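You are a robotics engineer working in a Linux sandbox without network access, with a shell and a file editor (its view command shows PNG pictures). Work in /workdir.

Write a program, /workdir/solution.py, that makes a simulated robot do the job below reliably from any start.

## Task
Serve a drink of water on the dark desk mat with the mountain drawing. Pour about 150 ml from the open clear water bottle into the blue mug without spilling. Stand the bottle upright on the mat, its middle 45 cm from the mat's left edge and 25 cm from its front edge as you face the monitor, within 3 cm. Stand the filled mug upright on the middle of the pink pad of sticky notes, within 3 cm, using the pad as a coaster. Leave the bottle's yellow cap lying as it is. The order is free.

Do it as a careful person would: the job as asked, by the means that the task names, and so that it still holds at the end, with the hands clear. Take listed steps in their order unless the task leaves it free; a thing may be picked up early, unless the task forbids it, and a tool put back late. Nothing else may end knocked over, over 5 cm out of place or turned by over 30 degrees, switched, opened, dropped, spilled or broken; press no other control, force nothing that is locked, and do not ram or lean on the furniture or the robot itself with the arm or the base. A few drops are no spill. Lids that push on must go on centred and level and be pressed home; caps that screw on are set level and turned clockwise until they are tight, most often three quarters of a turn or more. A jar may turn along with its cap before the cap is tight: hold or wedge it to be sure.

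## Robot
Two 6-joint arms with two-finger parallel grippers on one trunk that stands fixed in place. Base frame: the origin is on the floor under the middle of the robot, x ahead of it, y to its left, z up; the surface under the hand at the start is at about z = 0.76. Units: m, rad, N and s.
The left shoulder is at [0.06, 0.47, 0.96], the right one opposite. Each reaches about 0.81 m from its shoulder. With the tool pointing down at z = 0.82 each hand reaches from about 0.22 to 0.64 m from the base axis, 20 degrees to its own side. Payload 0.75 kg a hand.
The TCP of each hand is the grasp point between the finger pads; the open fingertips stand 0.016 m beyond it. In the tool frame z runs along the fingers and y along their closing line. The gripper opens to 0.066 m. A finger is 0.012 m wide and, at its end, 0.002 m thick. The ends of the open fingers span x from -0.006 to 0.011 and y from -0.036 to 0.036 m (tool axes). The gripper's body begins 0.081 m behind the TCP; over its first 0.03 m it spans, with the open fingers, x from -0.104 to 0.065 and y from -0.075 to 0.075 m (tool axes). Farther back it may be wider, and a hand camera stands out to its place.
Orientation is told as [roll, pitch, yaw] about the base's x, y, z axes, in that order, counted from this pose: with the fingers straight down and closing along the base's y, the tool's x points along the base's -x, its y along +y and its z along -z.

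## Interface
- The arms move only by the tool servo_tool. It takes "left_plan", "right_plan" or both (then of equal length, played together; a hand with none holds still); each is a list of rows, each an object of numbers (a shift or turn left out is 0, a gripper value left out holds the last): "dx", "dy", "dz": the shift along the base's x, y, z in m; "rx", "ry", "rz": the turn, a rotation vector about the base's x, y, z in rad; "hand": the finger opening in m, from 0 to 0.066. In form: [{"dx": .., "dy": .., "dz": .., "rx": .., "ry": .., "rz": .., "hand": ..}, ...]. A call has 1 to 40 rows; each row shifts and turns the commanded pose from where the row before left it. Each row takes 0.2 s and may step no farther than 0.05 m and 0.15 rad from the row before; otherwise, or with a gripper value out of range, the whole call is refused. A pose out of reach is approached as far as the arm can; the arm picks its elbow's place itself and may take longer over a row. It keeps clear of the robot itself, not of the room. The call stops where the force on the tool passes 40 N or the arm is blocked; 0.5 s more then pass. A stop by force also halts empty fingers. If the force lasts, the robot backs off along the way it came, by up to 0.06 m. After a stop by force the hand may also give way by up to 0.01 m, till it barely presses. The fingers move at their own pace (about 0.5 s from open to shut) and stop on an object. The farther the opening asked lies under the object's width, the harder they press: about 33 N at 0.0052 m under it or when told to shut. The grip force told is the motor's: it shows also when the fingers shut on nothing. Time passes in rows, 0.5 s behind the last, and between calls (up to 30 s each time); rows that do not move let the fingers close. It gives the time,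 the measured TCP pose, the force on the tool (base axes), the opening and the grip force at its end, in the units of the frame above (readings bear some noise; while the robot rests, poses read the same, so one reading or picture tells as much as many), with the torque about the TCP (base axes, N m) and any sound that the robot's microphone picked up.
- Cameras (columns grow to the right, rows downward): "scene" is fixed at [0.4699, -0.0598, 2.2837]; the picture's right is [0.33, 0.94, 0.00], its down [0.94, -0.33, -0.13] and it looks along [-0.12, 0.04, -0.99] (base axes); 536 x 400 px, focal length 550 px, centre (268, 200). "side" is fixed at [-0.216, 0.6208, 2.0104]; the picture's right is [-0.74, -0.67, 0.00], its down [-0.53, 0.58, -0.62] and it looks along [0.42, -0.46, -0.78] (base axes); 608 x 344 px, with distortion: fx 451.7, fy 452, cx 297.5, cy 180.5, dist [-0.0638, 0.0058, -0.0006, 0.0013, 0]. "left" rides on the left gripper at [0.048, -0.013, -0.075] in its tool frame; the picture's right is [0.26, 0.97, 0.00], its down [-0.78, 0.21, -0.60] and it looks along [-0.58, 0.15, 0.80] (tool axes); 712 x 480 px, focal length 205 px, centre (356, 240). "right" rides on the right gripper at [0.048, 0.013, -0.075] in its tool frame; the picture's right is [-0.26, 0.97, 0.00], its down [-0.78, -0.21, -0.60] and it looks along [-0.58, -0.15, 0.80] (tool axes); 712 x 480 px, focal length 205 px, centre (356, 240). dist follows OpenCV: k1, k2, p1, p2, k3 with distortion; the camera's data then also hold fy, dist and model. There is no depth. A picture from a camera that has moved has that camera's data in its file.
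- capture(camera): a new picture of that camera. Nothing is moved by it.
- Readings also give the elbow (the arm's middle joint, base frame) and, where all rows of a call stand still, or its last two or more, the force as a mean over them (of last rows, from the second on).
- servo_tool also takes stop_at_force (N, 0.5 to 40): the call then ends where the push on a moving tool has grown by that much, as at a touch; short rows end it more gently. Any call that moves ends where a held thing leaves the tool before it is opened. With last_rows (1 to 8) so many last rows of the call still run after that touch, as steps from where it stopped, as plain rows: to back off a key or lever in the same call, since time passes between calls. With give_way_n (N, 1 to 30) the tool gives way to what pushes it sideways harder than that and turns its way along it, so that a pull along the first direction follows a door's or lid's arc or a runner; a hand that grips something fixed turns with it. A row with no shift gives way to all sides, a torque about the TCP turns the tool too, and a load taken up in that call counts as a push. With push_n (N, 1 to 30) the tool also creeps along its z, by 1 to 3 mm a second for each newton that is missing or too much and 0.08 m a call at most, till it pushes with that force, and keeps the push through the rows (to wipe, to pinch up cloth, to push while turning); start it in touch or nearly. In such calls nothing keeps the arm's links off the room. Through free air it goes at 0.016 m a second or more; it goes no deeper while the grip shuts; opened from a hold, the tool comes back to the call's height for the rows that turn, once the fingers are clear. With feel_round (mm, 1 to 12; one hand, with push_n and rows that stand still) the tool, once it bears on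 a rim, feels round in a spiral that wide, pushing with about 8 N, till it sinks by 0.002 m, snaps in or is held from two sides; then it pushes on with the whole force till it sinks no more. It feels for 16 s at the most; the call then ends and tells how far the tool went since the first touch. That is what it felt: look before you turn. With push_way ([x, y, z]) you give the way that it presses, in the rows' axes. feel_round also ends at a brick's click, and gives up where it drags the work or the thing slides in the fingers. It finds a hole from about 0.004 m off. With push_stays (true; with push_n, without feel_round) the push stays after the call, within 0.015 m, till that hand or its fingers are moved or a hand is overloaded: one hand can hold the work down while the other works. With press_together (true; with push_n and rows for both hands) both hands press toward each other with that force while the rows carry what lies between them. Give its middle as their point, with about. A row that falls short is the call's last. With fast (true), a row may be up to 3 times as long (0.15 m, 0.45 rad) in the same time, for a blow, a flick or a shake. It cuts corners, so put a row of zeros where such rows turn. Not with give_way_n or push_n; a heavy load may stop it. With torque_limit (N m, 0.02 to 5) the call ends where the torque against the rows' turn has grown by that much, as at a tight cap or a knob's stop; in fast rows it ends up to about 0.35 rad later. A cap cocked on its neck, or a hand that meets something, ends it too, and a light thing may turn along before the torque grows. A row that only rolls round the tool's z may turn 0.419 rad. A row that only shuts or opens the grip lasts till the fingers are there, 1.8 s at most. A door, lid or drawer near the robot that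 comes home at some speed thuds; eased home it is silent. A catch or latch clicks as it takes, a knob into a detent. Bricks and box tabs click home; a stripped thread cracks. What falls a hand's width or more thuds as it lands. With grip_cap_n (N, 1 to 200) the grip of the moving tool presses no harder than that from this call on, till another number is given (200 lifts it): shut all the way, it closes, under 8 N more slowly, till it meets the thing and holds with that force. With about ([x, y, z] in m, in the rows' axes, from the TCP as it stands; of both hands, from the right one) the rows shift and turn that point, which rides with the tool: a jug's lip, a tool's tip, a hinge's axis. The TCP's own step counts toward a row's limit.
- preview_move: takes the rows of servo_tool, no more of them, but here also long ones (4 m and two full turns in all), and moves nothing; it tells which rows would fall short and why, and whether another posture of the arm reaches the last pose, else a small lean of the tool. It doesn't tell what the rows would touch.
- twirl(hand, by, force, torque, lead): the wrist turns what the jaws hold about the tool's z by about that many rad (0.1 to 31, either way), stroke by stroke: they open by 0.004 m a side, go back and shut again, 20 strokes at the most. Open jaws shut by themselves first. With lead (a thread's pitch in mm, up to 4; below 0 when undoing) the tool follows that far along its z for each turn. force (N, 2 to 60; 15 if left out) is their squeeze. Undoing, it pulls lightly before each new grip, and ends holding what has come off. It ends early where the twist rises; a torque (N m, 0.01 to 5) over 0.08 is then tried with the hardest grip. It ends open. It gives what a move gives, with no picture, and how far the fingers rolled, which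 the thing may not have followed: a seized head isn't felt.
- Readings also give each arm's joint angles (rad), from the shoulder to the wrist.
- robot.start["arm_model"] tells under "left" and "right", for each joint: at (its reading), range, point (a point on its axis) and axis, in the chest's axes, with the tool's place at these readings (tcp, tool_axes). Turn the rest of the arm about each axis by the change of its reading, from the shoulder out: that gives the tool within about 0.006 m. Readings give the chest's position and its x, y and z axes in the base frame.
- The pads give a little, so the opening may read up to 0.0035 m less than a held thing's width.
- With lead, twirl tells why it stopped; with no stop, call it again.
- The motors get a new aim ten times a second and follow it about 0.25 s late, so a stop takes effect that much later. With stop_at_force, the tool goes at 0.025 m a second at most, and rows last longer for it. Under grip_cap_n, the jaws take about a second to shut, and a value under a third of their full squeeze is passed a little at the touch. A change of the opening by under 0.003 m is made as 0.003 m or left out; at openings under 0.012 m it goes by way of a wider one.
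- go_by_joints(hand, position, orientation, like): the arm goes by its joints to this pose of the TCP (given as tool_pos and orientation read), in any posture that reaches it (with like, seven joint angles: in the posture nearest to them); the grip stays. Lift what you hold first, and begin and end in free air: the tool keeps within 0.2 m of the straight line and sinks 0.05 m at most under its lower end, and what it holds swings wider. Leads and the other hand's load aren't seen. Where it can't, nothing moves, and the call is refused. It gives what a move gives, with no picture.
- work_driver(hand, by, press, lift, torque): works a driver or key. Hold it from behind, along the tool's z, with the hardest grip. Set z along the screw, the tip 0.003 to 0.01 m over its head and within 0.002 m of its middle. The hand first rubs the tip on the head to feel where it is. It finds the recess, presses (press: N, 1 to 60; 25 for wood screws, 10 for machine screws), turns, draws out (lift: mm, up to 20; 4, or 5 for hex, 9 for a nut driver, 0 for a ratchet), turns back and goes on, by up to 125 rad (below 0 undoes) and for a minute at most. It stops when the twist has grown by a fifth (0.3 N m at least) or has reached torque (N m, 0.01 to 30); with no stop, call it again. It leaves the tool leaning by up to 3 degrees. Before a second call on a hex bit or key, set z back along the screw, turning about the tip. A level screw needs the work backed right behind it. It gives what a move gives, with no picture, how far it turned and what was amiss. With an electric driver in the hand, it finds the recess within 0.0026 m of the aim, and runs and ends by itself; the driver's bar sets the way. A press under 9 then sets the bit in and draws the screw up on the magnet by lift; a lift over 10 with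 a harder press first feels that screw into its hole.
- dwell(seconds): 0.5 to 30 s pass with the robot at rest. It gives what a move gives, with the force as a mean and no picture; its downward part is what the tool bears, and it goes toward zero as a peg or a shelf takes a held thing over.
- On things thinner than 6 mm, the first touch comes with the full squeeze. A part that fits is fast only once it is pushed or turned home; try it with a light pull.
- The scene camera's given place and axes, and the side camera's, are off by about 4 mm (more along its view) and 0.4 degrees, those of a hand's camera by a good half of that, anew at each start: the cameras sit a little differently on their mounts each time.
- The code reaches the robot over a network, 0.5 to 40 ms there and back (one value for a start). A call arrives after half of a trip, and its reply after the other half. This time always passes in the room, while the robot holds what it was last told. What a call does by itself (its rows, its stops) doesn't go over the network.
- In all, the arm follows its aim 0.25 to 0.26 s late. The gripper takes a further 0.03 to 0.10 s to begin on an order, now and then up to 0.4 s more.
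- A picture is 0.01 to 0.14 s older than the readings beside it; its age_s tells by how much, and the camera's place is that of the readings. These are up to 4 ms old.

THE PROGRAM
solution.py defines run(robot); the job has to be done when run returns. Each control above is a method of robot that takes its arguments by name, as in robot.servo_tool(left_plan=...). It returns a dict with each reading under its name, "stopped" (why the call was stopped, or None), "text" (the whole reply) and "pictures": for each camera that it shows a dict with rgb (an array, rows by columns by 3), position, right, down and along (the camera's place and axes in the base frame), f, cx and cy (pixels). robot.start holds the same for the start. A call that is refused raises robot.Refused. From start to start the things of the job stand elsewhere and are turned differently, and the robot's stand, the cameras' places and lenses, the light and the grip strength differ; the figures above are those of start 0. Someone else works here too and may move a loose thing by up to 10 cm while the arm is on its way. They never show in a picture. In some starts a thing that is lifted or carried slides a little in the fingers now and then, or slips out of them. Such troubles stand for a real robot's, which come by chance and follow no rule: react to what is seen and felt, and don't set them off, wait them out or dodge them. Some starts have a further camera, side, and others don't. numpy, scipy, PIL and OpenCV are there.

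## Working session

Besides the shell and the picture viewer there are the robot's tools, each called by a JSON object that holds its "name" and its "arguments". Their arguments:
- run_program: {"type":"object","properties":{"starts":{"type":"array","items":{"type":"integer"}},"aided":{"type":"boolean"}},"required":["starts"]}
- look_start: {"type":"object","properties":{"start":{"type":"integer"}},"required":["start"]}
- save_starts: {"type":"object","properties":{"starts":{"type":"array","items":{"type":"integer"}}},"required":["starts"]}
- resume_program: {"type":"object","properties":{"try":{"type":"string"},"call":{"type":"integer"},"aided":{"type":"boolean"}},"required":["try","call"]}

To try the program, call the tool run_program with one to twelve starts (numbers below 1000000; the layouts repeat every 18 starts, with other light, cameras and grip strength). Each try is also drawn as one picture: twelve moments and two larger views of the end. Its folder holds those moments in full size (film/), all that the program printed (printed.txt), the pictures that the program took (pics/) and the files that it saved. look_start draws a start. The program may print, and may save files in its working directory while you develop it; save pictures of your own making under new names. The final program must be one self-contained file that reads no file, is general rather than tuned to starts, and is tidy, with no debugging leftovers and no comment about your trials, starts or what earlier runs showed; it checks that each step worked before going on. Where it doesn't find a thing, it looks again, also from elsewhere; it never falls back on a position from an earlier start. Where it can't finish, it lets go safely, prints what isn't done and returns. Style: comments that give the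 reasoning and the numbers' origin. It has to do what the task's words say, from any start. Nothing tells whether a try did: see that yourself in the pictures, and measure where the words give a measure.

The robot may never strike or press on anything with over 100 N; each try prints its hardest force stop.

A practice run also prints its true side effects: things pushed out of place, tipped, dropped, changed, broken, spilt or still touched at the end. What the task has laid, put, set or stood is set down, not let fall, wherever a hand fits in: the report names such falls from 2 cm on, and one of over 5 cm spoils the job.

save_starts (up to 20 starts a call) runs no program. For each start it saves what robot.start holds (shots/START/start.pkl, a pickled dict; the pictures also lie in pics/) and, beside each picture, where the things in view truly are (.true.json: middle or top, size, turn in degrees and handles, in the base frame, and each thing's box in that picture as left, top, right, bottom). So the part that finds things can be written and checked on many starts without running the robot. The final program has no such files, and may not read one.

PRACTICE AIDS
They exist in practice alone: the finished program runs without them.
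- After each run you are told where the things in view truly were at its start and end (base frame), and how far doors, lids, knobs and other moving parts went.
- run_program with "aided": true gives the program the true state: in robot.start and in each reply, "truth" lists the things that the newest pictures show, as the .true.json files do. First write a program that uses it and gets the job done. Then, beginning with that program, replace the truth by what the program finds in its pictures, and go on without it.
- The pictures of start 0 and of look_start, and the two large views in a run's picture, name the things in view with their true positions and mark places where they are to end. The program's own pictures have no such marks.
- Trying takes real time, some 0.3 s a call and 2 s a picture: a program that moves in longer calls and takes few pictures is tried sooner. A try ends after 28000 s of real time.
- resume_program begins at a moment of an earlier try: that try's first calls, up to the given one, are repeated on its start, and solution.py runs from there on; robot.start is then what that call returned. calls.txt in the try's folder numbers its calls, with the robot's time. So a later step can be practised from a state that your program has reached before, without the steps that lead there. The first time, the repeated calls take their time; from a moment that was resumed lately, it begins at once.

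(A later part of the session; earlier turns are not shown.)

{"name": "run_program", "arguments": {"starts": [3,5,7,11,13,14,15,17,34,19,20,26], "aided": true}}

```text
start 3: the program ran to its end; ended at 152 s after 154 calls; force stops 0; side effects: none; picture: runs/008_start3/film.png
truly, at the start (base frame, m): water bottle middle [0.449, -0.285, 0.87], turned -43.0 degrees; mug middle [0.422, 0.116, 0.811], turned 90.0 degrees; desk mat top [0.37, -0.14, 0.763], turned -90.0 degrees; sticky notes middle [0.309, -0.098, 0.768], turned 43.0 degrees; desk mat middle [0.41, -0.155, 0.762], turned -90.0 degrees; amplifier volume knob middle [0.591, 0.132, 0.902], turned to 0.0 degrees (shut 0.0, open 270.0); headphone level knob middle [0.584, -0.366, 0.942], turned to 0.0 degrees (shut 0.0, open 270.0); monitor screen middle [0.689, -0.07, 1.184], turned to -0.0 degrees (shut 0.0, open 14.0); lid middle [0.35, -0.38, 0.77], turned -90.0 degrees; amplifier valve middle [0.67, 0.096, 0.966], turned -90.0 degrees; remote control middle [0.628, -0.204, 0.826], turned -90.0 degrees; headphone amplifier middle [0.67, -0.337, 0.94], turned -90.0 degrees; remote control middle [0.628, 0.044, 0.826], turned -90.0 degrees; valve amplifier middle [0.677, 0.158, 0.906], turned -90.0 degrees; organiser tray middle [0.646, -0.196, 0.825], turned -90.0 degrees; portable drive middle [0.682, 0.028, 0.895], turned -90.0 degrees
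truly, at the end (base frame, m): water bottle middle [0.463, -0.155, 0.87], turned 4.0 degrees; mug middle [0.312, -0.088, 0.821], turned 81.0 degrees; desk mat top [0.37, -0.14, 0.763], turned -90.0 degrees; sticky notes middle [0.309, -0.099, 0.768], turned 43.0 degrees; mini computer middle [0.686, -0.547, 0.961], turned -91.0 degrees; headphone level knob middle [0.584, -0.366, 0.942], turned to 0.0 degrees (shut 0.0, open 270.0); drive dock middle [0.686, -0.548, 0.894], turned -91.0 degrees; lid middle [0.35, -0.38, 0.77], turned -90.0 degrees; watch puck middle [0.545, -0.426, 0.793], turned to 0.0 degrees (shut 0.0, open 88.0); wireless charger middle [0.569, -0.462, 0.77], turned -89.0 degrees; monitor power button middle [0.691, -0.396, 1.046], slid to -0.0 (shut 0.0, open 0.002); media keypad middle [0.636, -0.599, 0.768], turned -89.0 degrees; headphone amplifier middle [0.67, -0.337, 0.94], turned -90.0 degrees; headphones middle [0.766, -0.708, 0.992], turned 4.0 degrees; audio converter middle [0.671, -0.333, 0.897], turned -90.0 degrees; headphone charging cradle middle [0.766, -0.708, 0.884], turned -90.0 degrees
truly, parts that move: amplifier volume knob turns from 0 (shut) to 270 (open) degrees: 0 at the start, 0 to 0 on the way, 0 at the end; headphone level knob turns from 0 (shut) to 270 (open) degrees: 0 at the start, 0 to 0 on the way, 0 at the end; monitor screen turns from 0 (shut) to 14 (open) degrees: -0 at the start, -0 to -0 on the way, -0 at the end; watch puck turns from 0 (shut) to 88 (open) degrees: 0 at the start, 0 to 0 on the way, 0 at the end; computer power button slides from 0 (shut) to 2 (open) mm: -0 at the start, -0 to -0 on the way, -0 at the end; input button slides from 0 (shut) to 2 (open) mm: -0 at the start, -0 to -0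 on the way, -0 at the end; laptop lid turns from 0 (shut) to 125 (open) degrees: 0 at the start, 0 to 0 on the way, 0 at the end; amplifier gain switch turns from 0 (shut) to 34 (open) degrees: -0 at the start, -0 to -0 on the way, -0 at the end
[137] The mug holds 147 ml.
[154] Done: the drink is served.
bottle-goal [2.  0.3 0. ] mug-pad [-0.2 -7.1 10. ]

start 5: the program ran to its end; ended at 150 s after 161 calls; force stops 0; side effects: none; picture: runs/008_start5/film.png
truly, at the start (base frame, m): water bottle middle [0.447, -0.249, 0.87], turned 123.0 degrees; mug middle [0.433, 0.039, 0.811], turned 90.0 degrees; desk mat top [0.37, -0.14, 0.763], turned -90.0 degrees; sticky notes middle [0.271, -0.089, 0.768], turned 48.0 degrees; headphone level knob middle [0.584, -0.366, 0.942], turned to 0.0 degrees (shut 0.0, open 270.0); amplifier volume knob middle [0.591, 0.132, 0.902], turned to 0.0 degrees (shut 0.0, open 270.0); lid middle [0.35, -0.38, 0.77], turned -90.0 degrees; computer power button middle [0.589, -0.485, 0.979], slid to -0.0 (shut 0.0, open 0.002); desk mat middle [0.411, -0.154, 0.762], turned -90.0 degrees; headphone amplifier middle [0.67, -0.336, 0.94], turned -90.0 degrees; amplifier valve middle [0.67, 0.096, 0.966], turned -90.0 degrees; audio converter middle [0.671, -0.333, 0.897], turned -90.0 degrees; monitor screen middle [0.689, -0.07, 1.184], turned to -0.0 degrees (shut 0.0, open 14.0); remote control middle [0.628, 0.044, 0.826], turned -90.0 degrees; watch puck middle [0.545, -0.426, 0.793], turned to 0.0 degrees (shut 0.0, open 88.0); remote control middle [0.628, -0.204, 0.826], turned -90.0 degrees
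truly, at the end (base frame, m): water bottle middle [0.459, -0.149, 0.87], turned 96.0 degrees; mug middle [0.276, -0.078, 0.821], turned 84.0 degrees; desk mat top [0.37, -0.14, 0.763], turned -90.0 degrees; sticky notes middle [0.271, -0.09, 0.768], turned 48.0 degrees; mini computer middle [0.686, -0.547, 0.961], turned -91.0 degrees; headphone level knob middle [0.584, -0.366, 0.942], turned to 0.0 degrees (shut 0.0, open 270.0); drive dock middle [0.686, -0.548, 0.894], turned -91.0 degrees; watch puck middle [0.545, -0.426, 0.793], turned to 0.0 degrees (shut 0.0, open 88.0); lid middle [0.35, -0.38, 0.77], turned -90.0 degrees; wireless charger middle [0.569, -0.462, 0.77], turned -89.0 degrees; monitor power button middle [0.691, -0.395, 1.046], slid to -0.0 (shut 0.0, open 0.002); headphones middle [0.766, -0.708, 0.992], turned 4.0 degrees; headphone amplifier middle [0.67, -0.336, 0.94], turned -90.0 degrees; audio converter middle [0.671, -0.333, 0.897], turned -90.0 degrees; headphone charging cradle middle [0.766, -0.708, 0.884], turned -90.0 degrees
truly, parts that move: headphone level knob turns from 0 (shut) to 270 (open) degrees: 0 at the start, 0 to 0 on the way, 0 at the end; amplifier volume knob turns from 0 (shut) to 270 (open) degrees: 0 at the start, 0 to 0 on the way, 0 at the end; computer power button slides from 0 (shut) to 2 (open) mm: -0 at the start, -0 to -0 on the way, -0 at the end; monitor screen turns from 0 (shut) to 14 (open) degrees: -0 at the start, -0 to -0 on the way, -0 at the end; watch puck turns from 0 (shut) to 88 (open) degrees: 0 at the start, 0 to 0 on the way, 0 at the end; input button slides from 0 (shut) to 2 (open) mm: -0 at the start, -0 to -0 on the way, -0 at the end; amplifier power switch turns from 0 (shut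) to 34 (open) degrees: -0 at the start, -0 to -0 on the way, -0 at the end; screen standby button slides from 0 (shut) to 2 (open) mm: -0 at the start, -0 to -0 on the way, -0 at the end
[145] The mug holds 152 ml.
[161] Done: the drink is served.
bottle-goal [-2.  8.  0.] mug-pad [-0.9 -5.5 10. ]

start 7: the program ran to its end; ended at 160 s after 168 calls; force stops 0; side effects: none; picture: runs/008_start7/film.png
truly, at the start (base frame, m): water bottle middle [0.513, -0.109, 0.87], turned 20.0 degrees; mug middle [0.331, 0.159, 0.811], turned 90.0 degrees; desk mat top [0.37, 0.06, 0.763], turned -90.0 degrees; sticky notes middle [0.297, -0.006, 0.768], turned -79.0 degrees; speaker middle [0.728, -0.731, 1.058], turned -117.0 degrees; amplifier volume knob middle [0.591, 0.332, 0.902], turned to 0.0 degrees (shut 0.0, open 270.0); desk mat middle [0.411, 0.045, 0.762], turned -90.0 degrees; monitor screen middle [0.689, 0.13, 1.184], turned to -0.0 degrees (shut 0.0, open 14.0); amplifier valve middle [0.67, 0.296, 0.966], turned -90.0 degrees; speaker stand middle [0.726, -0.727, 0.838], turned -117.0 degrees; remote control middle [0.628, 0.244, 0.826], turned -90.0 degrees; portable drive middle [0.682, 0.228, 0.895], turned -90.0 degrees
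truly, at the end (base frame, m): water bottle middle [0.457, 0.053, 0.87], turned 67.0 degrees; mug middle [0.289, 0.008, 0.821], turned 100.0 degrees; desk mat top [0.37, 0.06, 0.763], turned -90.0 degrees; sticky notes middle [0.297, -0.006, 0.768], turned -79.0 degrees; speaker middle [0.728, -0.731, 1.058], turned -117.0 degrees; mini computer middle [0.686, -0.347, 0.961], turned -91.0 degrees; headphones middle [0.766, -0.508, 0.992], turned 4.0 degrees; speaker stand middle [0.726, -0.727, 0.838], turned -117.0 degrees; amplifier volume knob middle [0.591, 0.332, 0.902], turned to 0.0 degrees (shut 0.0, open 270.0); drive dock middle [0.686, -0.348, 0.894], turned -91.0 degrees; headphone charging cradle middle [0.766, -0.508, 0.884], turned -90.0 degrees; media keypad middle [0.636, -0.399, 0.768], turned -89.0 degrees
truly, parts that move: amplifier volume knob turns from 0 (shut) to 270 (open) degrees: 0 at the start, 0 to 0 on the way, 0 at the end; monitor screen turns from 0 (shut) to 14 (open) degrees: -0 at the start, -0 to -0 on the way, -0 at the end; amplifier gain switch turns from 0 (shut) to 34 (open) degrees: -0 at the start, -0 to -0 on the way, -0 at the end; amplifier power switch turns from 0 (shut) to 34 (open) degrees: -0 at the start, -0 to -0 on the way, -0 at the end; headphone level knob turns from 0 (shut) to 270 (open) degrees: 0 at the start, 0 to 0 on the way, 0 at the end; screen standby button slides from 0 (shut) to 2 (open) mm: -0 at the start, -0 to -0 on the way, -0 at the end; headphone gain switch turns from 0 (shut) to 34 (open) degrees: -0 at the start, -0 to -0 on the way, -0 at the end; input button slides from 0 (shut) to 2 (open) mm: -0 at the start, -0 to -0 on the way, -0 at the end
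[14] Setback: the mug is not where it was.
[150] The mug holds 147 ml.
[168] Done: the drink is served.
bottle-goal [-6.   8.4  0. ] mug-pad [-2.7 -5.3 10. ]

start 11: the program ran to its end; ended at 392 s after 270 calls; force stops 3, the hardest at 40 N; side effects: mug tipped; picture: runs/008_start11/film.png
truly, at the start (base frame, m): water bottle middle [0.478, 0.016, 0.87], turned -145.0 degrees; mug middle [0.424, 0.363, 0.811], turned 90.0 degrees; desk mat top [0.37, 0.06, 0.763], turned -90.0 degrees; sticky notes middle [0.286, -0.087, 0.768], turned 74.0 degrees; speaker middle [0.728, -0.731, 1.058], turned -117.0 degrees; amplifier volume knob middle [0.591, 0.332, 0.902], turned to 0.0 degrees (shut 0.0, open 270.0); amplifier valve middle [0.67, 0.296, 0.966], turned -90.0 degrees; monitor screen middle [0.689, 0.13, 1.184], turned to -0.0 degrees (shut 0.0, open 14.0); headphones middle [0.766, -0.508, 0.992], turned 4.0 degrees; speaker stand middle [0.726, -0.727, 0.838], turned -117.0 degrees; mini computer middle [0.686, -0.347, 0.961], turned -91.0 degrees; headphone charging cradle middle [0.766, -0.508, 0.884], turned -90.0 degrees; drive dock middle [0.686, -0.348, 0.894], turned -91.0 degrees; media keypad middle [0.636, -0.399, 0.768], turned -89.0 degrees; valve amplifier middle [0.677, 0.358, 0.906], turned -90.0 degrees; portable drive middle [0.682, 0.228, 0.895], turned -90.0 degrees
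truly, at the end (base frame, m): water bottle middle [0.459, 0.04, 0.87], turned -143.0 degrees; mug middle [0.389, -0.058, 0.794], turned 60.0 degrees; desk mat top [0.37, 0.06, 0.763], turned -90.0 degrees; sticky notes middle [0.286, -0.084, 0.768], turned 76.0 degrees; amplifier volume knob middle [0.591, 0.332, 0.902], turned to 0.0 degrees (shut 0.0, open 270.0)
truly, parts that move: amplifier volume knob turns from 0 (shut) to 270 (open) degrees: 0 at the start, 0 to 0 on the way, 0 at the end; monitor screen turns from 0 (shut) to 14 (open) degrees: -0 at the start, -0 to -0 on the way, -0 at the end; amplifier gain switch turns from 0 (shut) to 34 (open) degrees: -0 at the start, -0 to -0 on the way, -0 at the end; amplifier power switch turns from 0 (shut) to 34 (open) degrees: -0 at the start, -0 to -0 on the way, -0 at the end; screen standby button slides from 0 (shut) to 2 (open) mm: -0 at the start, -0 to -0 on the way, -0 at the end; headphone level knob turns from 0 (shut) to 270 (open) degrees: 0 at the start, 0 to 0 on the way, 0 at the end; watch puck turns from 0 (shut) to 88 (open) degrees: 0 at the start, 0 to 0 on the way, 0 at the end; headphone amplifier power switch turns from 0 (shut) to 34 (open) degrees: -0 at the start, -0 to -0 on the way, -0 at the end
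[107] The mug holds 192 ml.
[138] Setback: no upright mug is to be seen.
[150] Setback: no upright mug is to be seen.
[162] Setback: no upright mug is to be seen.
[174] Setback: no upright mug is to be seen.
[186] Setback: no upright mug is to be seen.
[198] Setback: no upright mug is to be seen.
[210] Setback: no upright mug is to be seen.
[222] Setback: no upright mug is to be seen.
[234] Setback: no upright mug is to be seen.
[246] Setback: no upright mug is to be seen.
[258] Setback: no upright mug is to be seen.
[270] Setback: no upright mug is to be seen.
[270] Not done: stand the mug on the pad
bottle-goal [-2.  -3.7  0. ] mug-pad [ 26.3 -20.   10. ]

start 13: the program ran to its end; ended at 146 s after 160 calls; force stops 0; side effects: none; picture: runs/008_start13/film.png
truly, at the start (base frame, m): water bottle middle [0.308, -0.275, 0.87], turned 31.0 degrees; mug middle [0.332, 0.097, 0.811], turned 90.0 degrees; desk mat top [0.37, -0.14, 0.763], turned -90.0 degrees; sticky notes middle [0.275, -0.097, 0.768], turned 30.0 degrees; desk mat middle [0.41, -0.154, 0.762], turned -90.0 degrees; amplifier volume knob middle [0.591, 0.132, 0.902], turned to 0.0 degrees (shut 0.0, open 270.0); headphone level knob middle [0.584, -0.366, 0.942], turned to 0.0 degrees (shut 0.0, open 270.0); lid middle [0.35, -0.38, 0.77], turned -90.0 degrees; amplifier valve middle [0.67, 0.096, 0.966], turned -90.0 degrees; monitor screen middle [0.689, -0.07, 1.184], turned to -0.0 degrees (shut 0.0, open 14.0); remote control middle [0.628, -0.204, 0.826], turned -90.0 degrees; headphone amplifier middle [0.67, -0.336, 0.94], turned -90.0 degrees; remote control middle [0.628, 0.044, 0.826], turned -90.0 degrees; organiser tray middle [0.646, -0.196, 0.825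], turned -90.0 degrees; audio converter middle [0.671, -0.333, 0.897], turned -90.0 degrees; valve amplifier middle [0.677, 0.158, 0.906], turned -90.0 degrees
truly, at the end (base frame, m): water bottle middle [0.472, -0.162, 0.87], turned -32.0 degrees; mug middle [0.278, -0.085, 0.821], turned 83.0 degrees; desk mat top [0.37, -0.14, 0.763], turned -90.0 degrees; sticky notes middle [0.275, -0.097, 0.768], turned 30.0 degrees; mini computer middle [0.686, -0.547, 0.961], turned -91.0 degrees; headphone level knob middle [0.584, -0.366, 0.942], turned to 0.0 degrees (shut 0.0, open 270.0); lid middle [0.35, -0.38, 0.77], turned -90.0 degrees; drive dock middle [0.686, -0.548, 0.894], turned -91.0 degrees; watch puck middle [0.545, -0.426, 0.793], turned to 0.0 degrees (shut 0.0, open 88.0); wireless charger middle [0.569, -0.462, 0.77], turned -89.0 degrees; monitor power button middle [0.691, -0.395, 1.046], slid to -0.0 (shut 0.0, open 0.002); media keypad middle [0.636, -0.599, 0.768], turned -89.0 degrees; headphone amplifier middle [0.67, -0.336, 0.94], turned -90.0 degrees; headphones middle [0.766, -0.708, 0.992], turned 4.0 degrees; audio converter middle [0.671, -0.333, 0.897], turned -90.0 degrees
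truly, parts that move: amplifier volume knob turns from 0 (shut) to 270 (open) degrees: 0 at the start, 0 to 0 on the way, 0 at the end; headphone level knob turns from 0 (shut) to 270 (open) degrees: 0 at the start, 0 to 0 on the way, 0 at the end; monitor screen turns from 0 (shut) to 14 (open) degrees: -0 at the start, -0 to -0 on the way, -0 at the end; watch puck turns from 0 (shut) to 88 (open) degrees: 0 at the start, 0 to 0 on the way, 0 at the end; computer power button slides from 0 (shut) to 2 (open) mm: -0 at the start, -0 to -0 on the way, -0 at the end; input button slides from 0 (shut) to 2 (open) mm: -0 at the start, -0 to -0 on the way, -0 at the end; screen standby button slides from 0 (shut) to 2 (open) mm: -0 at the start, -0 to -0 on the way, -0 at the end; mute button slides from 0 (shut) to 2 (open) mm: -0 at the start, -0 to -0 on the way, -0 at the end
[146] The mug holds 154 ml.
[160] Done: the drink is served.
bottle-goal [ 8.  -5.7  0. ] mug-pad [-0.8 -4.5 10. ]

start 14: the program ran to its end; ended at 323 s after 309 calls; force stops 0; side effects: water bottle tipped; spilled 242 ml or g; something was spilt; picture: runs/008_start14/film.png
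truly, at the start (base frame, m): water bottle middle [0.501, -0.203, 0.87], turned -84.0 degrees; mug middle [0.44, 0.14, 0.811], turned 90.0 degrees; desk mat top [0.42, -0.09, 0.763], turned -90.0 degrees; sticky notes middle [0.354, 0.001, 0.768], turned 63.0 degrees; desk mat middle [0.461, -0.104, 0.762], turned -90.0 degrees; amplifier volume knob middle [0.641, 0.182, 0.902], turned to 0.0 degrees (shut 0.0, open 270.0); lid middle [0.4, -0.33, 0.77], turned -90.0 degrees
truly, at the end (base frame, m): water bottle middle [0.564, -0.038, 0.794], turned -49.0 degrees; mug middle [0.351, 0.015, 0.821], turned 94.0 degrees; desk mat top [0.42, -0.09, 0.763], turned -90.0 degrees; sticky notes middle [0.354, 0.0, 0.768], turned 63.0 degrees; lid middle [0.4, -0.33, 0.77], turned -90.0 degrees; computer power button middle [0.639, -0.435, 0.979], slid to -0.0 (shut 0.0, open 0.002)
truly, parts that move: amplifier volume knob turns from 0 (shut) to 270 (open) degrees: 0 at the start, 0 to 0 on the way, 0 at the end; computer power button slides from 0 (shut) to 2 (open) mm: -0 at the start, -0 to -0 on the way, -0 at the end; mute button slides from 0 (shut) to 2 (open) mm: -0 at the start, -0 to -0 on the way, -0 at the end; headphone amplifier power switch turns from 0 (shut) to 34 (open) degrees: -0 at the start, -0 to -0 on the way, -0 at the end; headphone gain switch turns from 0 (shut) to 34 (open) degrees: -0 at the start, -0 to -0 on the way, -0 at the end; screen standby button slides from 0 (shut) to 2 (open) mm: -0 at the start, -0 to -0 on the way, -0 at the end; headphone level knob turns from 0 (shut) to 270 (open) degrees: 0 at the start, 0 to 0 on the way, 0 at the end; input button slides from 0 (shut) to 2 (open) mm: -0 at the start, -0 to -0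 on the way, -0 at the end
[38] The pad now stands at [ 0.7 -0.5].
[128] Setback: no water shows in the mug.
[200] The mug holds 5 ml.
[230] The mug holds 5 ml.
[246] The mug holds 5 ml.
[247] The mug now stands at [ 0.4 -0. ].
[263] Setback: there is no room for the next step.
[265] Setback: there is no room for the next step.
[266] Setback: there is no room for the next step.
[267] Setback: there is no room for the next step.
[268] Setback: there is no room for the next step.
[281] Setback: no upright pad is to be seen.
[293] Setback: no upright pad is to be seen.
[305] Setback: no upright pad is to be seen.
[307] Setback: there is no room for the next step.
[309] Not done: pour the drink; stand the bottle on its place; stand the mug on the pad
bottle-goal [102.  100.5   0. ] mug-pad [-372.6  495.8    0. ]

start 15: the program ran to its end; ended at 188 s after 195 calls; force stops 0; side effects: none; picture: runs/008_start15/film.png
truly, at the start (base frame, m): water bottle middle [0.446, -0.324, 0.87], turned -162.0 degrees; mug middle [0.447, 0.083, 0.811], turned 90.0 degrees; desk mat top [0.37, -0.19, 0.763], turned -90.0 degrees; sticky notes middle [0.332, -0.269, 0.768], turned -82.0 degrees; headphone level knob middle [0.584, -0.416, 0.942], turned to 0.0 degrees (shut 0.0, open 270.0); desk mat middle [0.411, -0.204, 0.762], turned -90.0 degrees; amplifier volume knob middle [0.591, 0.082, 0.902], turned to 0.0 degrees (shut 0.0, open 270.0); lid middle [0.35, -0.43, 0.77], turned -90.0 degrees; monitor screen middle [0.689, -0.12, 1.184], turned to -0.0 degrees (shut 0.0, open 14.0); headphone amplifier middle [0.67, -0.386, 0.94], turned -90.0 degrees; remote control middle [0.628, -0.254, 0.826], turned -90.0 degrees; amplifier valve middle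 [0.67, 0.046, 0.966], turned -90.0 degrees; audio converter middle [0.671, -0.383, 0.897], turned -90.0 degrees; organiser tray middle [0.646, -0.246, 0.825], turned -90.0 degrees; remote control middle [0.628, -0.006, 0.826], turned -90.0 degrees; game controller middle [0.695, -0.142, 0.918], turned -84.0 degrees
truly, at the end (base frame, m): water bottle middle [0.462, -0.209, 0.87], turned -138.0 degrees; mug middle [0.326, -0.258, 0.821], turned 114.0 degrees; desk mat top [0.37, -0.19, 0.763], turned -90.0 degrees; sticky notes middle [0.332, -0.268, 0.768], turned -82.0 degrees; lid middle [0.35, -0.43, 0.77], turned -90.0 degrees; computer power button middle [0.589, -0.535, 0.979], slid to -0.0 (shut 0.0, open 0.002); headphone level knob middle [0.584, -0.416, 0.942], turned to 0.0 degrees (shut 0.0, open 270.0); watch puck middle [0.545, -0.476, 0.793], turned to 0.0 degrees (shut 0.0, open 88.0); wireless charger middle [0.569, -0.512, 0.77], turned -89.0 degrees
truly, parts that move: headphone level knob turns from 0 (shut) to 270 (open) degrees: 0 at the start, 0 to 0 on the way, 0 at the end; amplifier volume knob turns from 0 (shut) to 270 (open) degrees: 0 at the start, 0 to 0 on the way, 0 at the end; monitor screen turns from 0 (shut) to 14 (open) degrees: -0 at the start, -0 to -0 on the way, -0 at the end; monitor turntable turns from 0 (shut) to 6 (open) degrees: 0 at the start, 0 to 0 on the way, 0 at the end; watch puck turns from 0 (shut) to 88 (open) degrees: 0 at the start, 0 to 0 on the way, 0 at the end; computer power button slides from 0 (shut) to 2 (open) mm: -0 at the start, -0 to -0 on the way, -0 at the end; input button slides from 0 (shut) to 2 (open) mm: -0 at the start, -0 to -0 on the way, -0 at the end; laptop lid turns from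 0 (shut) to 125 (open) degrees: 0 at the start, 0 to 0 on the way, 0 at the end
[148] The mug holds 141 ml.
[195] Done: the drink is served.
bottle-goal [ 0.  -1.7  0. ] mug-pad [ 1.2 -6.4 10. ]

start 17: the program ran to its end; ended at 150 s after 158 calls; force stops 0; side effects: none; picture: runs/008_start17/film.png
truly, at the start (base frame, m): water bottle middle [0.348, -0.187, 0.87], turned -110.0 degrees; mug middle [0.415, 0.2, 0.811], turned 90.0 degrees; desk mat top [0.37, -0.04, 0.763], turned -90.0 degrees; sticky notes middle [0.256, -0.011, 0.768], turned 151.0 degrees; amplifier volume knob middle [0.591, 0.232, 0.902], turned to 0.0 degrees (shut 0.0, open 270.0); desk mat middle [0.411, -0.054, 0.762], turned -90.0 degrees; lid middle [0.35, -0.28, 0.77], turned -90.0 degrees; headphone level knob middle [0.584, -0.266, 0.942], turned to 0.0 degrees (shut 0.0, open 270.0); amplifier valve middle [0.67, 0.196, 0.966], turned -90.0 degrees; monitor screen middle [0.689, 0.03, 1.184], turned to -0.0 degrees (shut 0.0, open 14.0); remote control middle [0.628, 0.144, 0.826], turned -90.0 degrees; valve amplifier middle [0.677, 0.258, 0.906], turned -90.0 degrees; portable drive middle [0.682, 0.129, 0.895], turned -90.0 degrees; organiser tray middle [0.646, 0.144, 0.825], turned -90.0 degrees
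truly, at the end (base frame, m): water bottle middle [0.471, -0.063, 0.87], turned -136.0 degrees; mug middle [0.259, 0.005, 0.821], turned 87.0 degrees; desk mat top [0.37, -0.04, 0.763], turned -90.0 degrees; sticky notes middle [0.256, -0.012, 0.768], turned 151.0 degrees; mini computer middle [0.686, -0.447, 0.961], turned -91.0 degrees; drive dock middle [0.686, -0.448, 0.894], turned -91.0 degrees; media keypad middle [0.636, -0.499, 0.768], turned -89.0 degrees; headphones middle [0.766, -0.608, 0.992], turned 4.0 degrees; speaker middle [0.728, -0.831, 1.058], turned -117.0 degrees; headphone level knob middle [0.584, -0.266, 0.942], turned to 0.0 degrees (shut 0.0, open 270.0); wireless charger middle [0.569, -0.362, 0.77], turned -89.0 degrees; watch puck middle [0.545, -0.326, 0.793], turned to 0.0 degrees (shut 0.0, open 88.0); headphone charging cradle middle [0.766, -0.608, 0.884], turned -90.0 degrees; lid middle [0.35, -0.28, 0.77], turned -90.0 degrees
truly, parts that move: amplifier volume knob turns from 0 (shut) to 270 (open) degrees: 0 at the start, 0 to 0 on the way, 0 at the end; headphone level knob turns from 0 (shut) to 270 (open) degrees: 0 at the start, 0 to 0 on the way, 0 at the end; monitor screen turns from 0 (shut) to 14 (open) degrees: -0 at the start, -0 to -0 on the way, -0 at the end; computer power button slides from 0 (shut) to 2 (open) mm: -0 at the start, -0 to -0 on the way, -0 at the end; laptop lid turns from 0 (shut) to 125 (open) degrees: 0 at the start, 0 to 0 on the way, 0 at the end; amplifier power switch turns from 0 (shut) to 34 (open) degrees: -0 at the start, -0 to -0 on the way, -0 at the end; amplifier gain switch turns from 0 (shut) to 34 (open) degrees: -0 at the start, -0 to -0 on the way, -0 at the end; screen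 standby button slides from 0 (shut) to 2 (open) mm: -0 at the start, -0 to -0 on the way, -0 at the end
[142] The mug holds 147 ml.
[158] Done: the drink is served.
bottle-goal [ 8.  -9.4  0. ] mug-pad [-1.2 -3.5 10. ]

start 34: the program ran to its end; ended at 235 s after 216 calls; force stops 1, the hardest at 40 N; side effects: none; picture: runs/008_start34/film.png
truly, at the start (base frame, m): water bottle middle [0.412, -0.289, 0.87], turned -51.0 degrees; mug middle [0.423, 0.046, 0.811], turned 90.0 degrees; desk mat top [0.37, -0.19, 0.763], turned -90.0 degrees; sticky notes middle [0.293, -0.225, 0.768], turned 174.0 degrees; amplifier volume knob middle [0.591, 0.082, 0.902], turned to 0.0 degrees (shut 0.0, open 270.0); amplifier valve middle [0.67, 0.046, 0.966], turned -90.0 degrees; desk mat middle [0.41, -0.205, 0.762], turned -90.0 degrees; remote control middle [0.628, -0.006, 0.826], turned -90.0 degrees; headphone level knob middle [0.584, -0.416, 0.942], turned to 0.0 degrees (shut 0.0, open 270.0); valve amplifier middle [0.677, 0.108, 0.906], turned -90.0 degrees; portable drive middle [0.682, -0.022, 0.895], turned -90.0 degrees; lid middle [0.35, -0.43, 0.77], turned -90.0 degrees; organiser tray middle [0.646, -0.006, 0.825], turned -90.0 degrees; monitor screen middle [0.689, -0.12, 1.184], turned to -0.0 degrees (shut 0.0, open 14.0)
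truly, at the end (base frame, m): water bottle middle [0.462, -0.197, 0.87], turned -106.0 degrees; mug middle [0.291, -0.209, 0.821], turned 114.0 degrees; desk mat top [0.37, -0.19, 0.763], turned -90.0 degrees; sticky notes middle [0.293, -0.224, 0.768], turned 174.0 degrees; lid middle [0.35, -0.43, 0.77], turned -90.0 degrees; computer power button middle [0.589, -0.535, 0.979], slid to -0.0 (shut 0.0, open 0.002); headphone level knob middle [0.584, -0.416, 0.942], turned to 0.0 degrees (shut 0.0, open 270.0); watch puck middle [0.545, -0.476, 0.793], turned to 0.0 degrees (shut 0.0, open 88.0); wireless charger middle [0.569, -0.512, 0.77], turned -89.0 degrees
truly, parts that move: amplifier volume knob turns from 0 (shut) to 270 (open) degrees: 0 at the start, 0 to 0 on the way, 0 at the end; headphone level knob turns from 0 (shut) to 270 (open) degrees: 0 at the start, 0 to 0 on the way, 0 at the end; monitor screen turns from 0 (shut) to 14 (open) degrees: -0 at the start, -0 to -0 on the way, -0 at the end; watch puck turns from 0 (shut) to 88 (open) degrees: 0 at the start, 0 to 0 on the way, 0 at the end; computer power button slides from 0 (shut) to 2 (open) mm: -0 at the start, -0 to -0 on the way, -0 at the end; input button slides from 0 (shut) to 2 (open) mm: -0 at the start, -0 to -0 on the way, -0 at the end; laptop lid turns from 0 (shut) to 125 (open) degrees: 0 at the start, 0 to 0 on the way, 0 at the end; screen standby button slides from 0 (shut) to 2 (open) mm: -0 at the start, -0 to -0 on the way, -0 at the end
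[19] Setback: the bottle is not where it was.
[48] Setback: the bottle is not where it was.
[168] The mug holds 147 ml.
[216] Done: the drink is served.
bottle-goal [2.  8.2 0. ] mug-pad [ 3.4 -3.6 10. ]

start 19: the program ran to its end; ended at 149 s after 159 calls; force stops 0; side effects: none; picture: runs/008_start19/film.png
truly, at the start (base frame, m): water bottle middle [0.471, -0.089, 0.87], turned 41.0 degrees; mug middle [0.416, 0.06, 0.811], turned 90.0 degrees; desk mat top [0.37, -0.04, 0.763], turned -90.0 degrees; sticky notes middle [0.27, 0.002, 0.768], turned 152.0 degrees; desk mat middle [0.41, -0.055, 0.762], turned -90.0 degrees; headphone amplifier power switch middle [0.585, -0.217, 0.94], turned to -0.0 degrees (shut 0.0, open 34.0); lid middle [0.35, -0.28, 0.77], turned -90.0 degrees; headphone level knob middle [0.584, -0.266, 0.942], turned to 0.0 degrees (shut 0.0, open 270.0); amplifier volume knob middle [0.591, 0.232, 0.902], turned to 0.0 degrees (shut 0.0, open 270.0); amplifier valve middle [0.67, 0.196, 0.966], turned -90.0 degrees; remote control middle [0.628, 0.144, 0.826], turned -90.0 degrees; monitor screen middle [0.689, 0.03, 1.184], turned to -0.0 degrees (shut 0.0, open 14.0); remote control middle [0.628, -0.104, 0.826], turned -90.0 degrees; portable drive middle [0.682, 0.128, 0.895], turned -90.0 degrees; headphone amplifier middle [0.67, -0.237, 0.94], turned -90.0 degrees
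truly, at the end (base frame, m): water bottle middle [0.459, -0.051, 0.87], turned 43.0 degrees; mug middle [0.27, 0.013, 0.821], turned 78.0 degrees; desk mat top [0.37, -0.04, 0.763], turned -90.0 degrees; sticky notes middle [0.27, 0.002, 0.768], turned 152.0 degrees; mini computer middle [0.686, -0.447, 0.961], turned -91.0 degrees; drive dock middle [0.686, -0.448, 0.894], turned -91.0 degrees; media keypad middle [0.636, -0.499, 0.768], turned -89.0 degrees; headphones middle [0.766, -0.608, 0.992], turned 4.0 degrees; headphone level knob middle [0.584, -0.266, 0.942], turned to 0.0 degrees (shut 0.0, open 270.0); wireless charger middle [0.569, -0.362, 0.77], turned -89.0 degrees; watch puck middle [0.545, -0.326, 0.793], turned to 0.0 degrees (shut 0.0, open 88.0); speaker middle [0.728, -0.831, 1.058], turned -117.0 degrees; lid middle [0.35, -0.28, 0.77], turned -90.0 degrees
truly, parts that move: headphone amplifier power switch turns from 0 (shut) to 34 (open) degrees: -0 at the start, -0 to -0 on the way, -0 at the end; headphone level knob turns from 0 (shut) to 270 (open) degrees: 0 at the start, 0 to 0 on the way, 0 at the end; amplifier volume knob turns from 0 (shut) to 270 (open) degrees: 0 at the start, 0 to 0 on the way, 0 at the end; monitor screen turns from 0 (shut) to 14 (open) degrees: -0 at the start, -0 to -0 on the way, -0 at the end; computer power button slides from 0 (shut) to 2 (open) mm: -0 at the start, -0 to -0 on the way, -0 at the end; amplifier gain switch turns from 0 (shut) to 34 (open) degrees: -0 at the start, -0 to -0 on the way, -0 at the end; screen standby button slides from 0 (shut) to 2 (open) mm: -0 at the start, -0 to -0 on the way, -0 at the end; mute button slides from 0 (shut) to 2 (open) mm: -0 at the start, -0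 to -0 on the way, -0 at the end
[143] The mug holds 151 ml.
[159] Done: the drink is served.
bottle-goal [0.  4.2 0. ] mug-pad [-3.7 -6.5 10. ]

start 20: the program ran to its end; ended at 141 s after 164 calls; force stops 0; side effects: none; picture: runs/008_start20/film.png
truly, at the start (base frame, m): water bottle middle [0.472, -0.081, 0.87], turned 12.0 degrees; mug middle [0.469, 0.087, 0.811], turned 90.0 degrees; desk mat top [0.42, 0.01, 0.763], turned -90.0 degrees; sticky notes middle [0.357, 0.04, 0.768], turned -163.0 degrees; desk mat middle [0.46, -0.005, 0.762], turned -90.0 degrees; amplifier volume knob middle [0.641, 0.282, 0.902], turned to 0.0 degrees (shut 0.0, open 270.0); speaker middle [0.778, -0.781, 1.058], turned -117.0 degrees
truly, at the end (base frame, m): water bottle middle [0.515, -0.015, 0.87], turned 28.0 degrees; mug middle [0.356, 0.047, 0.821], turned 97.0 degrees; desk mat top [0.42, 0.01, 0.763], turned -90.0 degrees; sticky notes middle [0.357, 0.04, 0.768], turned -163.0 degrees; mini computer middle [0.736, -0.397, 0.961], turned -91.0 degrees; speaker middle [0.778, -0.781, 1.058], turned -117.0 degrees
truly, parts that move: amplifier volume knob turns from 0 (shut) to 270 (open) degrees: 0 at the start, 0 to 0 on the way, 0 at the end; screen standby button slides from 0 (shut) to 2 (open) mm: -0 at the start, -0 to -0 on the way, -0 at the end; mute button slides from 0 (shut) to 2 (open) mm: -0 at the start, -0 to -0 on the way, -0 at the end; headphone level knob turns from 0 (shut) to 270 (open) degrees: 0 at the start, 0 to 0 on the way, 0 at the end; input button slides from 0 (shut) to 2 (open) mm: -0 at the start, -0 to -0 on the way, -0 at the end; watch puck turns from 0 (shut) to 88 (open) degrees: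 0 at the start, 0 to 0 on the way, 0 at the end; computer power button slides from 0 (shut) to 2 (open) mm: -0 at the start, -0 to -0 on the way, -0 at the end; previous track key slides from 0 (shut) to 3 (open) mm: -0 at the start, -0 to -0 on the way, -0 at the end
[150] The mug holds 154 ml.
[164] Done: the drink is served.
bottle-goal [  6.  -11.4   0. ] mug-pad [ 1.4 -7.9 10. ]

start 26: the program ran to its end; ended at 248 s after 239 calls; force stops 8, the hardest at 40 N; side effects: none; picture: runs/008_start26/film.png
truly, at the start (base frame, m): water bottle middle [0.42, -0.34, 0.87], turned -90.0 degrees; mug middle [0.449, 0.067, 0.811], turned 90.0 degrees; desk mat top [0.37, -0.19, 0.763], turned -90.0 degrees; sticky notes middle [0.369, -0.221, 0.768], turned 52.0 degrees; amplifier volume knob middle [0.591, 0.082, 0.902], turned to 0.0 degrees (shut 0.0, open 270.0); amplifier valve middle [0.67, 0.046, 0.966], turned -90.0 degrees; desk mat middle [0.41, -0.205, 0.762], turned -90.0 degrees; headphone level knob middle [0.584, -0.416, 0.942], turned to 0.0 degrees (shut 0.0, open 270.0); monitor screen middle [0.689, -0.12, 1.184], turned to -0.0 degrees (shut 0.0, open 14.0); valve amplifier middle [0.677, 0.108, 0.906], turned -90.0 degrees; lid middle [0.35, -0.43, 0.77], turned -90.0 degrees; remote control middle [0.628, -0.006, 0.826], turned -90.0 degrees
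truly, at the end (base frame, m): water bottle middle [0.463, -0.215, 0.87], turned -144.0 degrees; mug middle [0.358, -0.225, 0.821], turned -159.0 degrees; desk mat top [0.37, -0.191, 0.763], turned -90.0 degrees; sticky notes middle [0.37, -0.22, 0.768], turned 52.0 degrees; lid middle [0.35, -0.43, 0.77], turned -90.0 degrees; computer power button middle [0.589, -0.535, 0.979], slid to -0.0 (shut 0.0, open 0.002); headphone level knob middle [0.584, -0.416, 0.942], turned to 0.0 degrees (shut 0.0, open 270.0); input button middle [0.591, -0.416, 0.898], slid to -0.0 (shut 0.0, open 0.002); watch puck middle [0.545, -0.477, 0.793], turned to 0.0 degrees (shut 0.0, open 88.0); wireless charger middle [0.569, -0.512, 0.77], turned -89.0 degrees
truly, parts that move: amplifier volume knob turns from 0 (shut) to 270 (open) degrees: 0 at the start, 0 to 0 on the way, 0 at the end; headphone level knob turns from 0 (shut) to 270 (open) degrees: 0 at the start, 0 to 0 on the way, 0 at the end; monitor screen turns from 0 (shut) to 14 (open) degrees: -0 at the start, -0 to -0 on the way, -0 at the end; computer power button slides from 0 (shut) to 2 (open) mm: -0 at the start, -0 to -0 on the way, -0 at the end; input button slides from 0 (shut) to 2 (open) mm: -0 at the start, -0 to -0 on the way, -0 at the end; watch puck turns from 0 (shut) to 88 (open) degrees: 0 at the start, 0 to 0 on the way, 0 at the end; amplifier power switch turns from 0 (shut) to 34 (open) degrees: -0 at the start, -0 to -0 on the way, -0 at the end; screen standby button slides from 0 (shut) to 2 (open) mm: -0 at the start, -0 to -0 on the way, -0 at the end
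[31] Setback: the left hand does not get to its place.
[156] The mug holds 151 ml.
[200] Setback: the right hand does not get to its place.
[239] Done: the drink is served.
bottle-goal [  2.  -11.3   0. ] mug-pad [ 4.4 -1.5 10. ]
```

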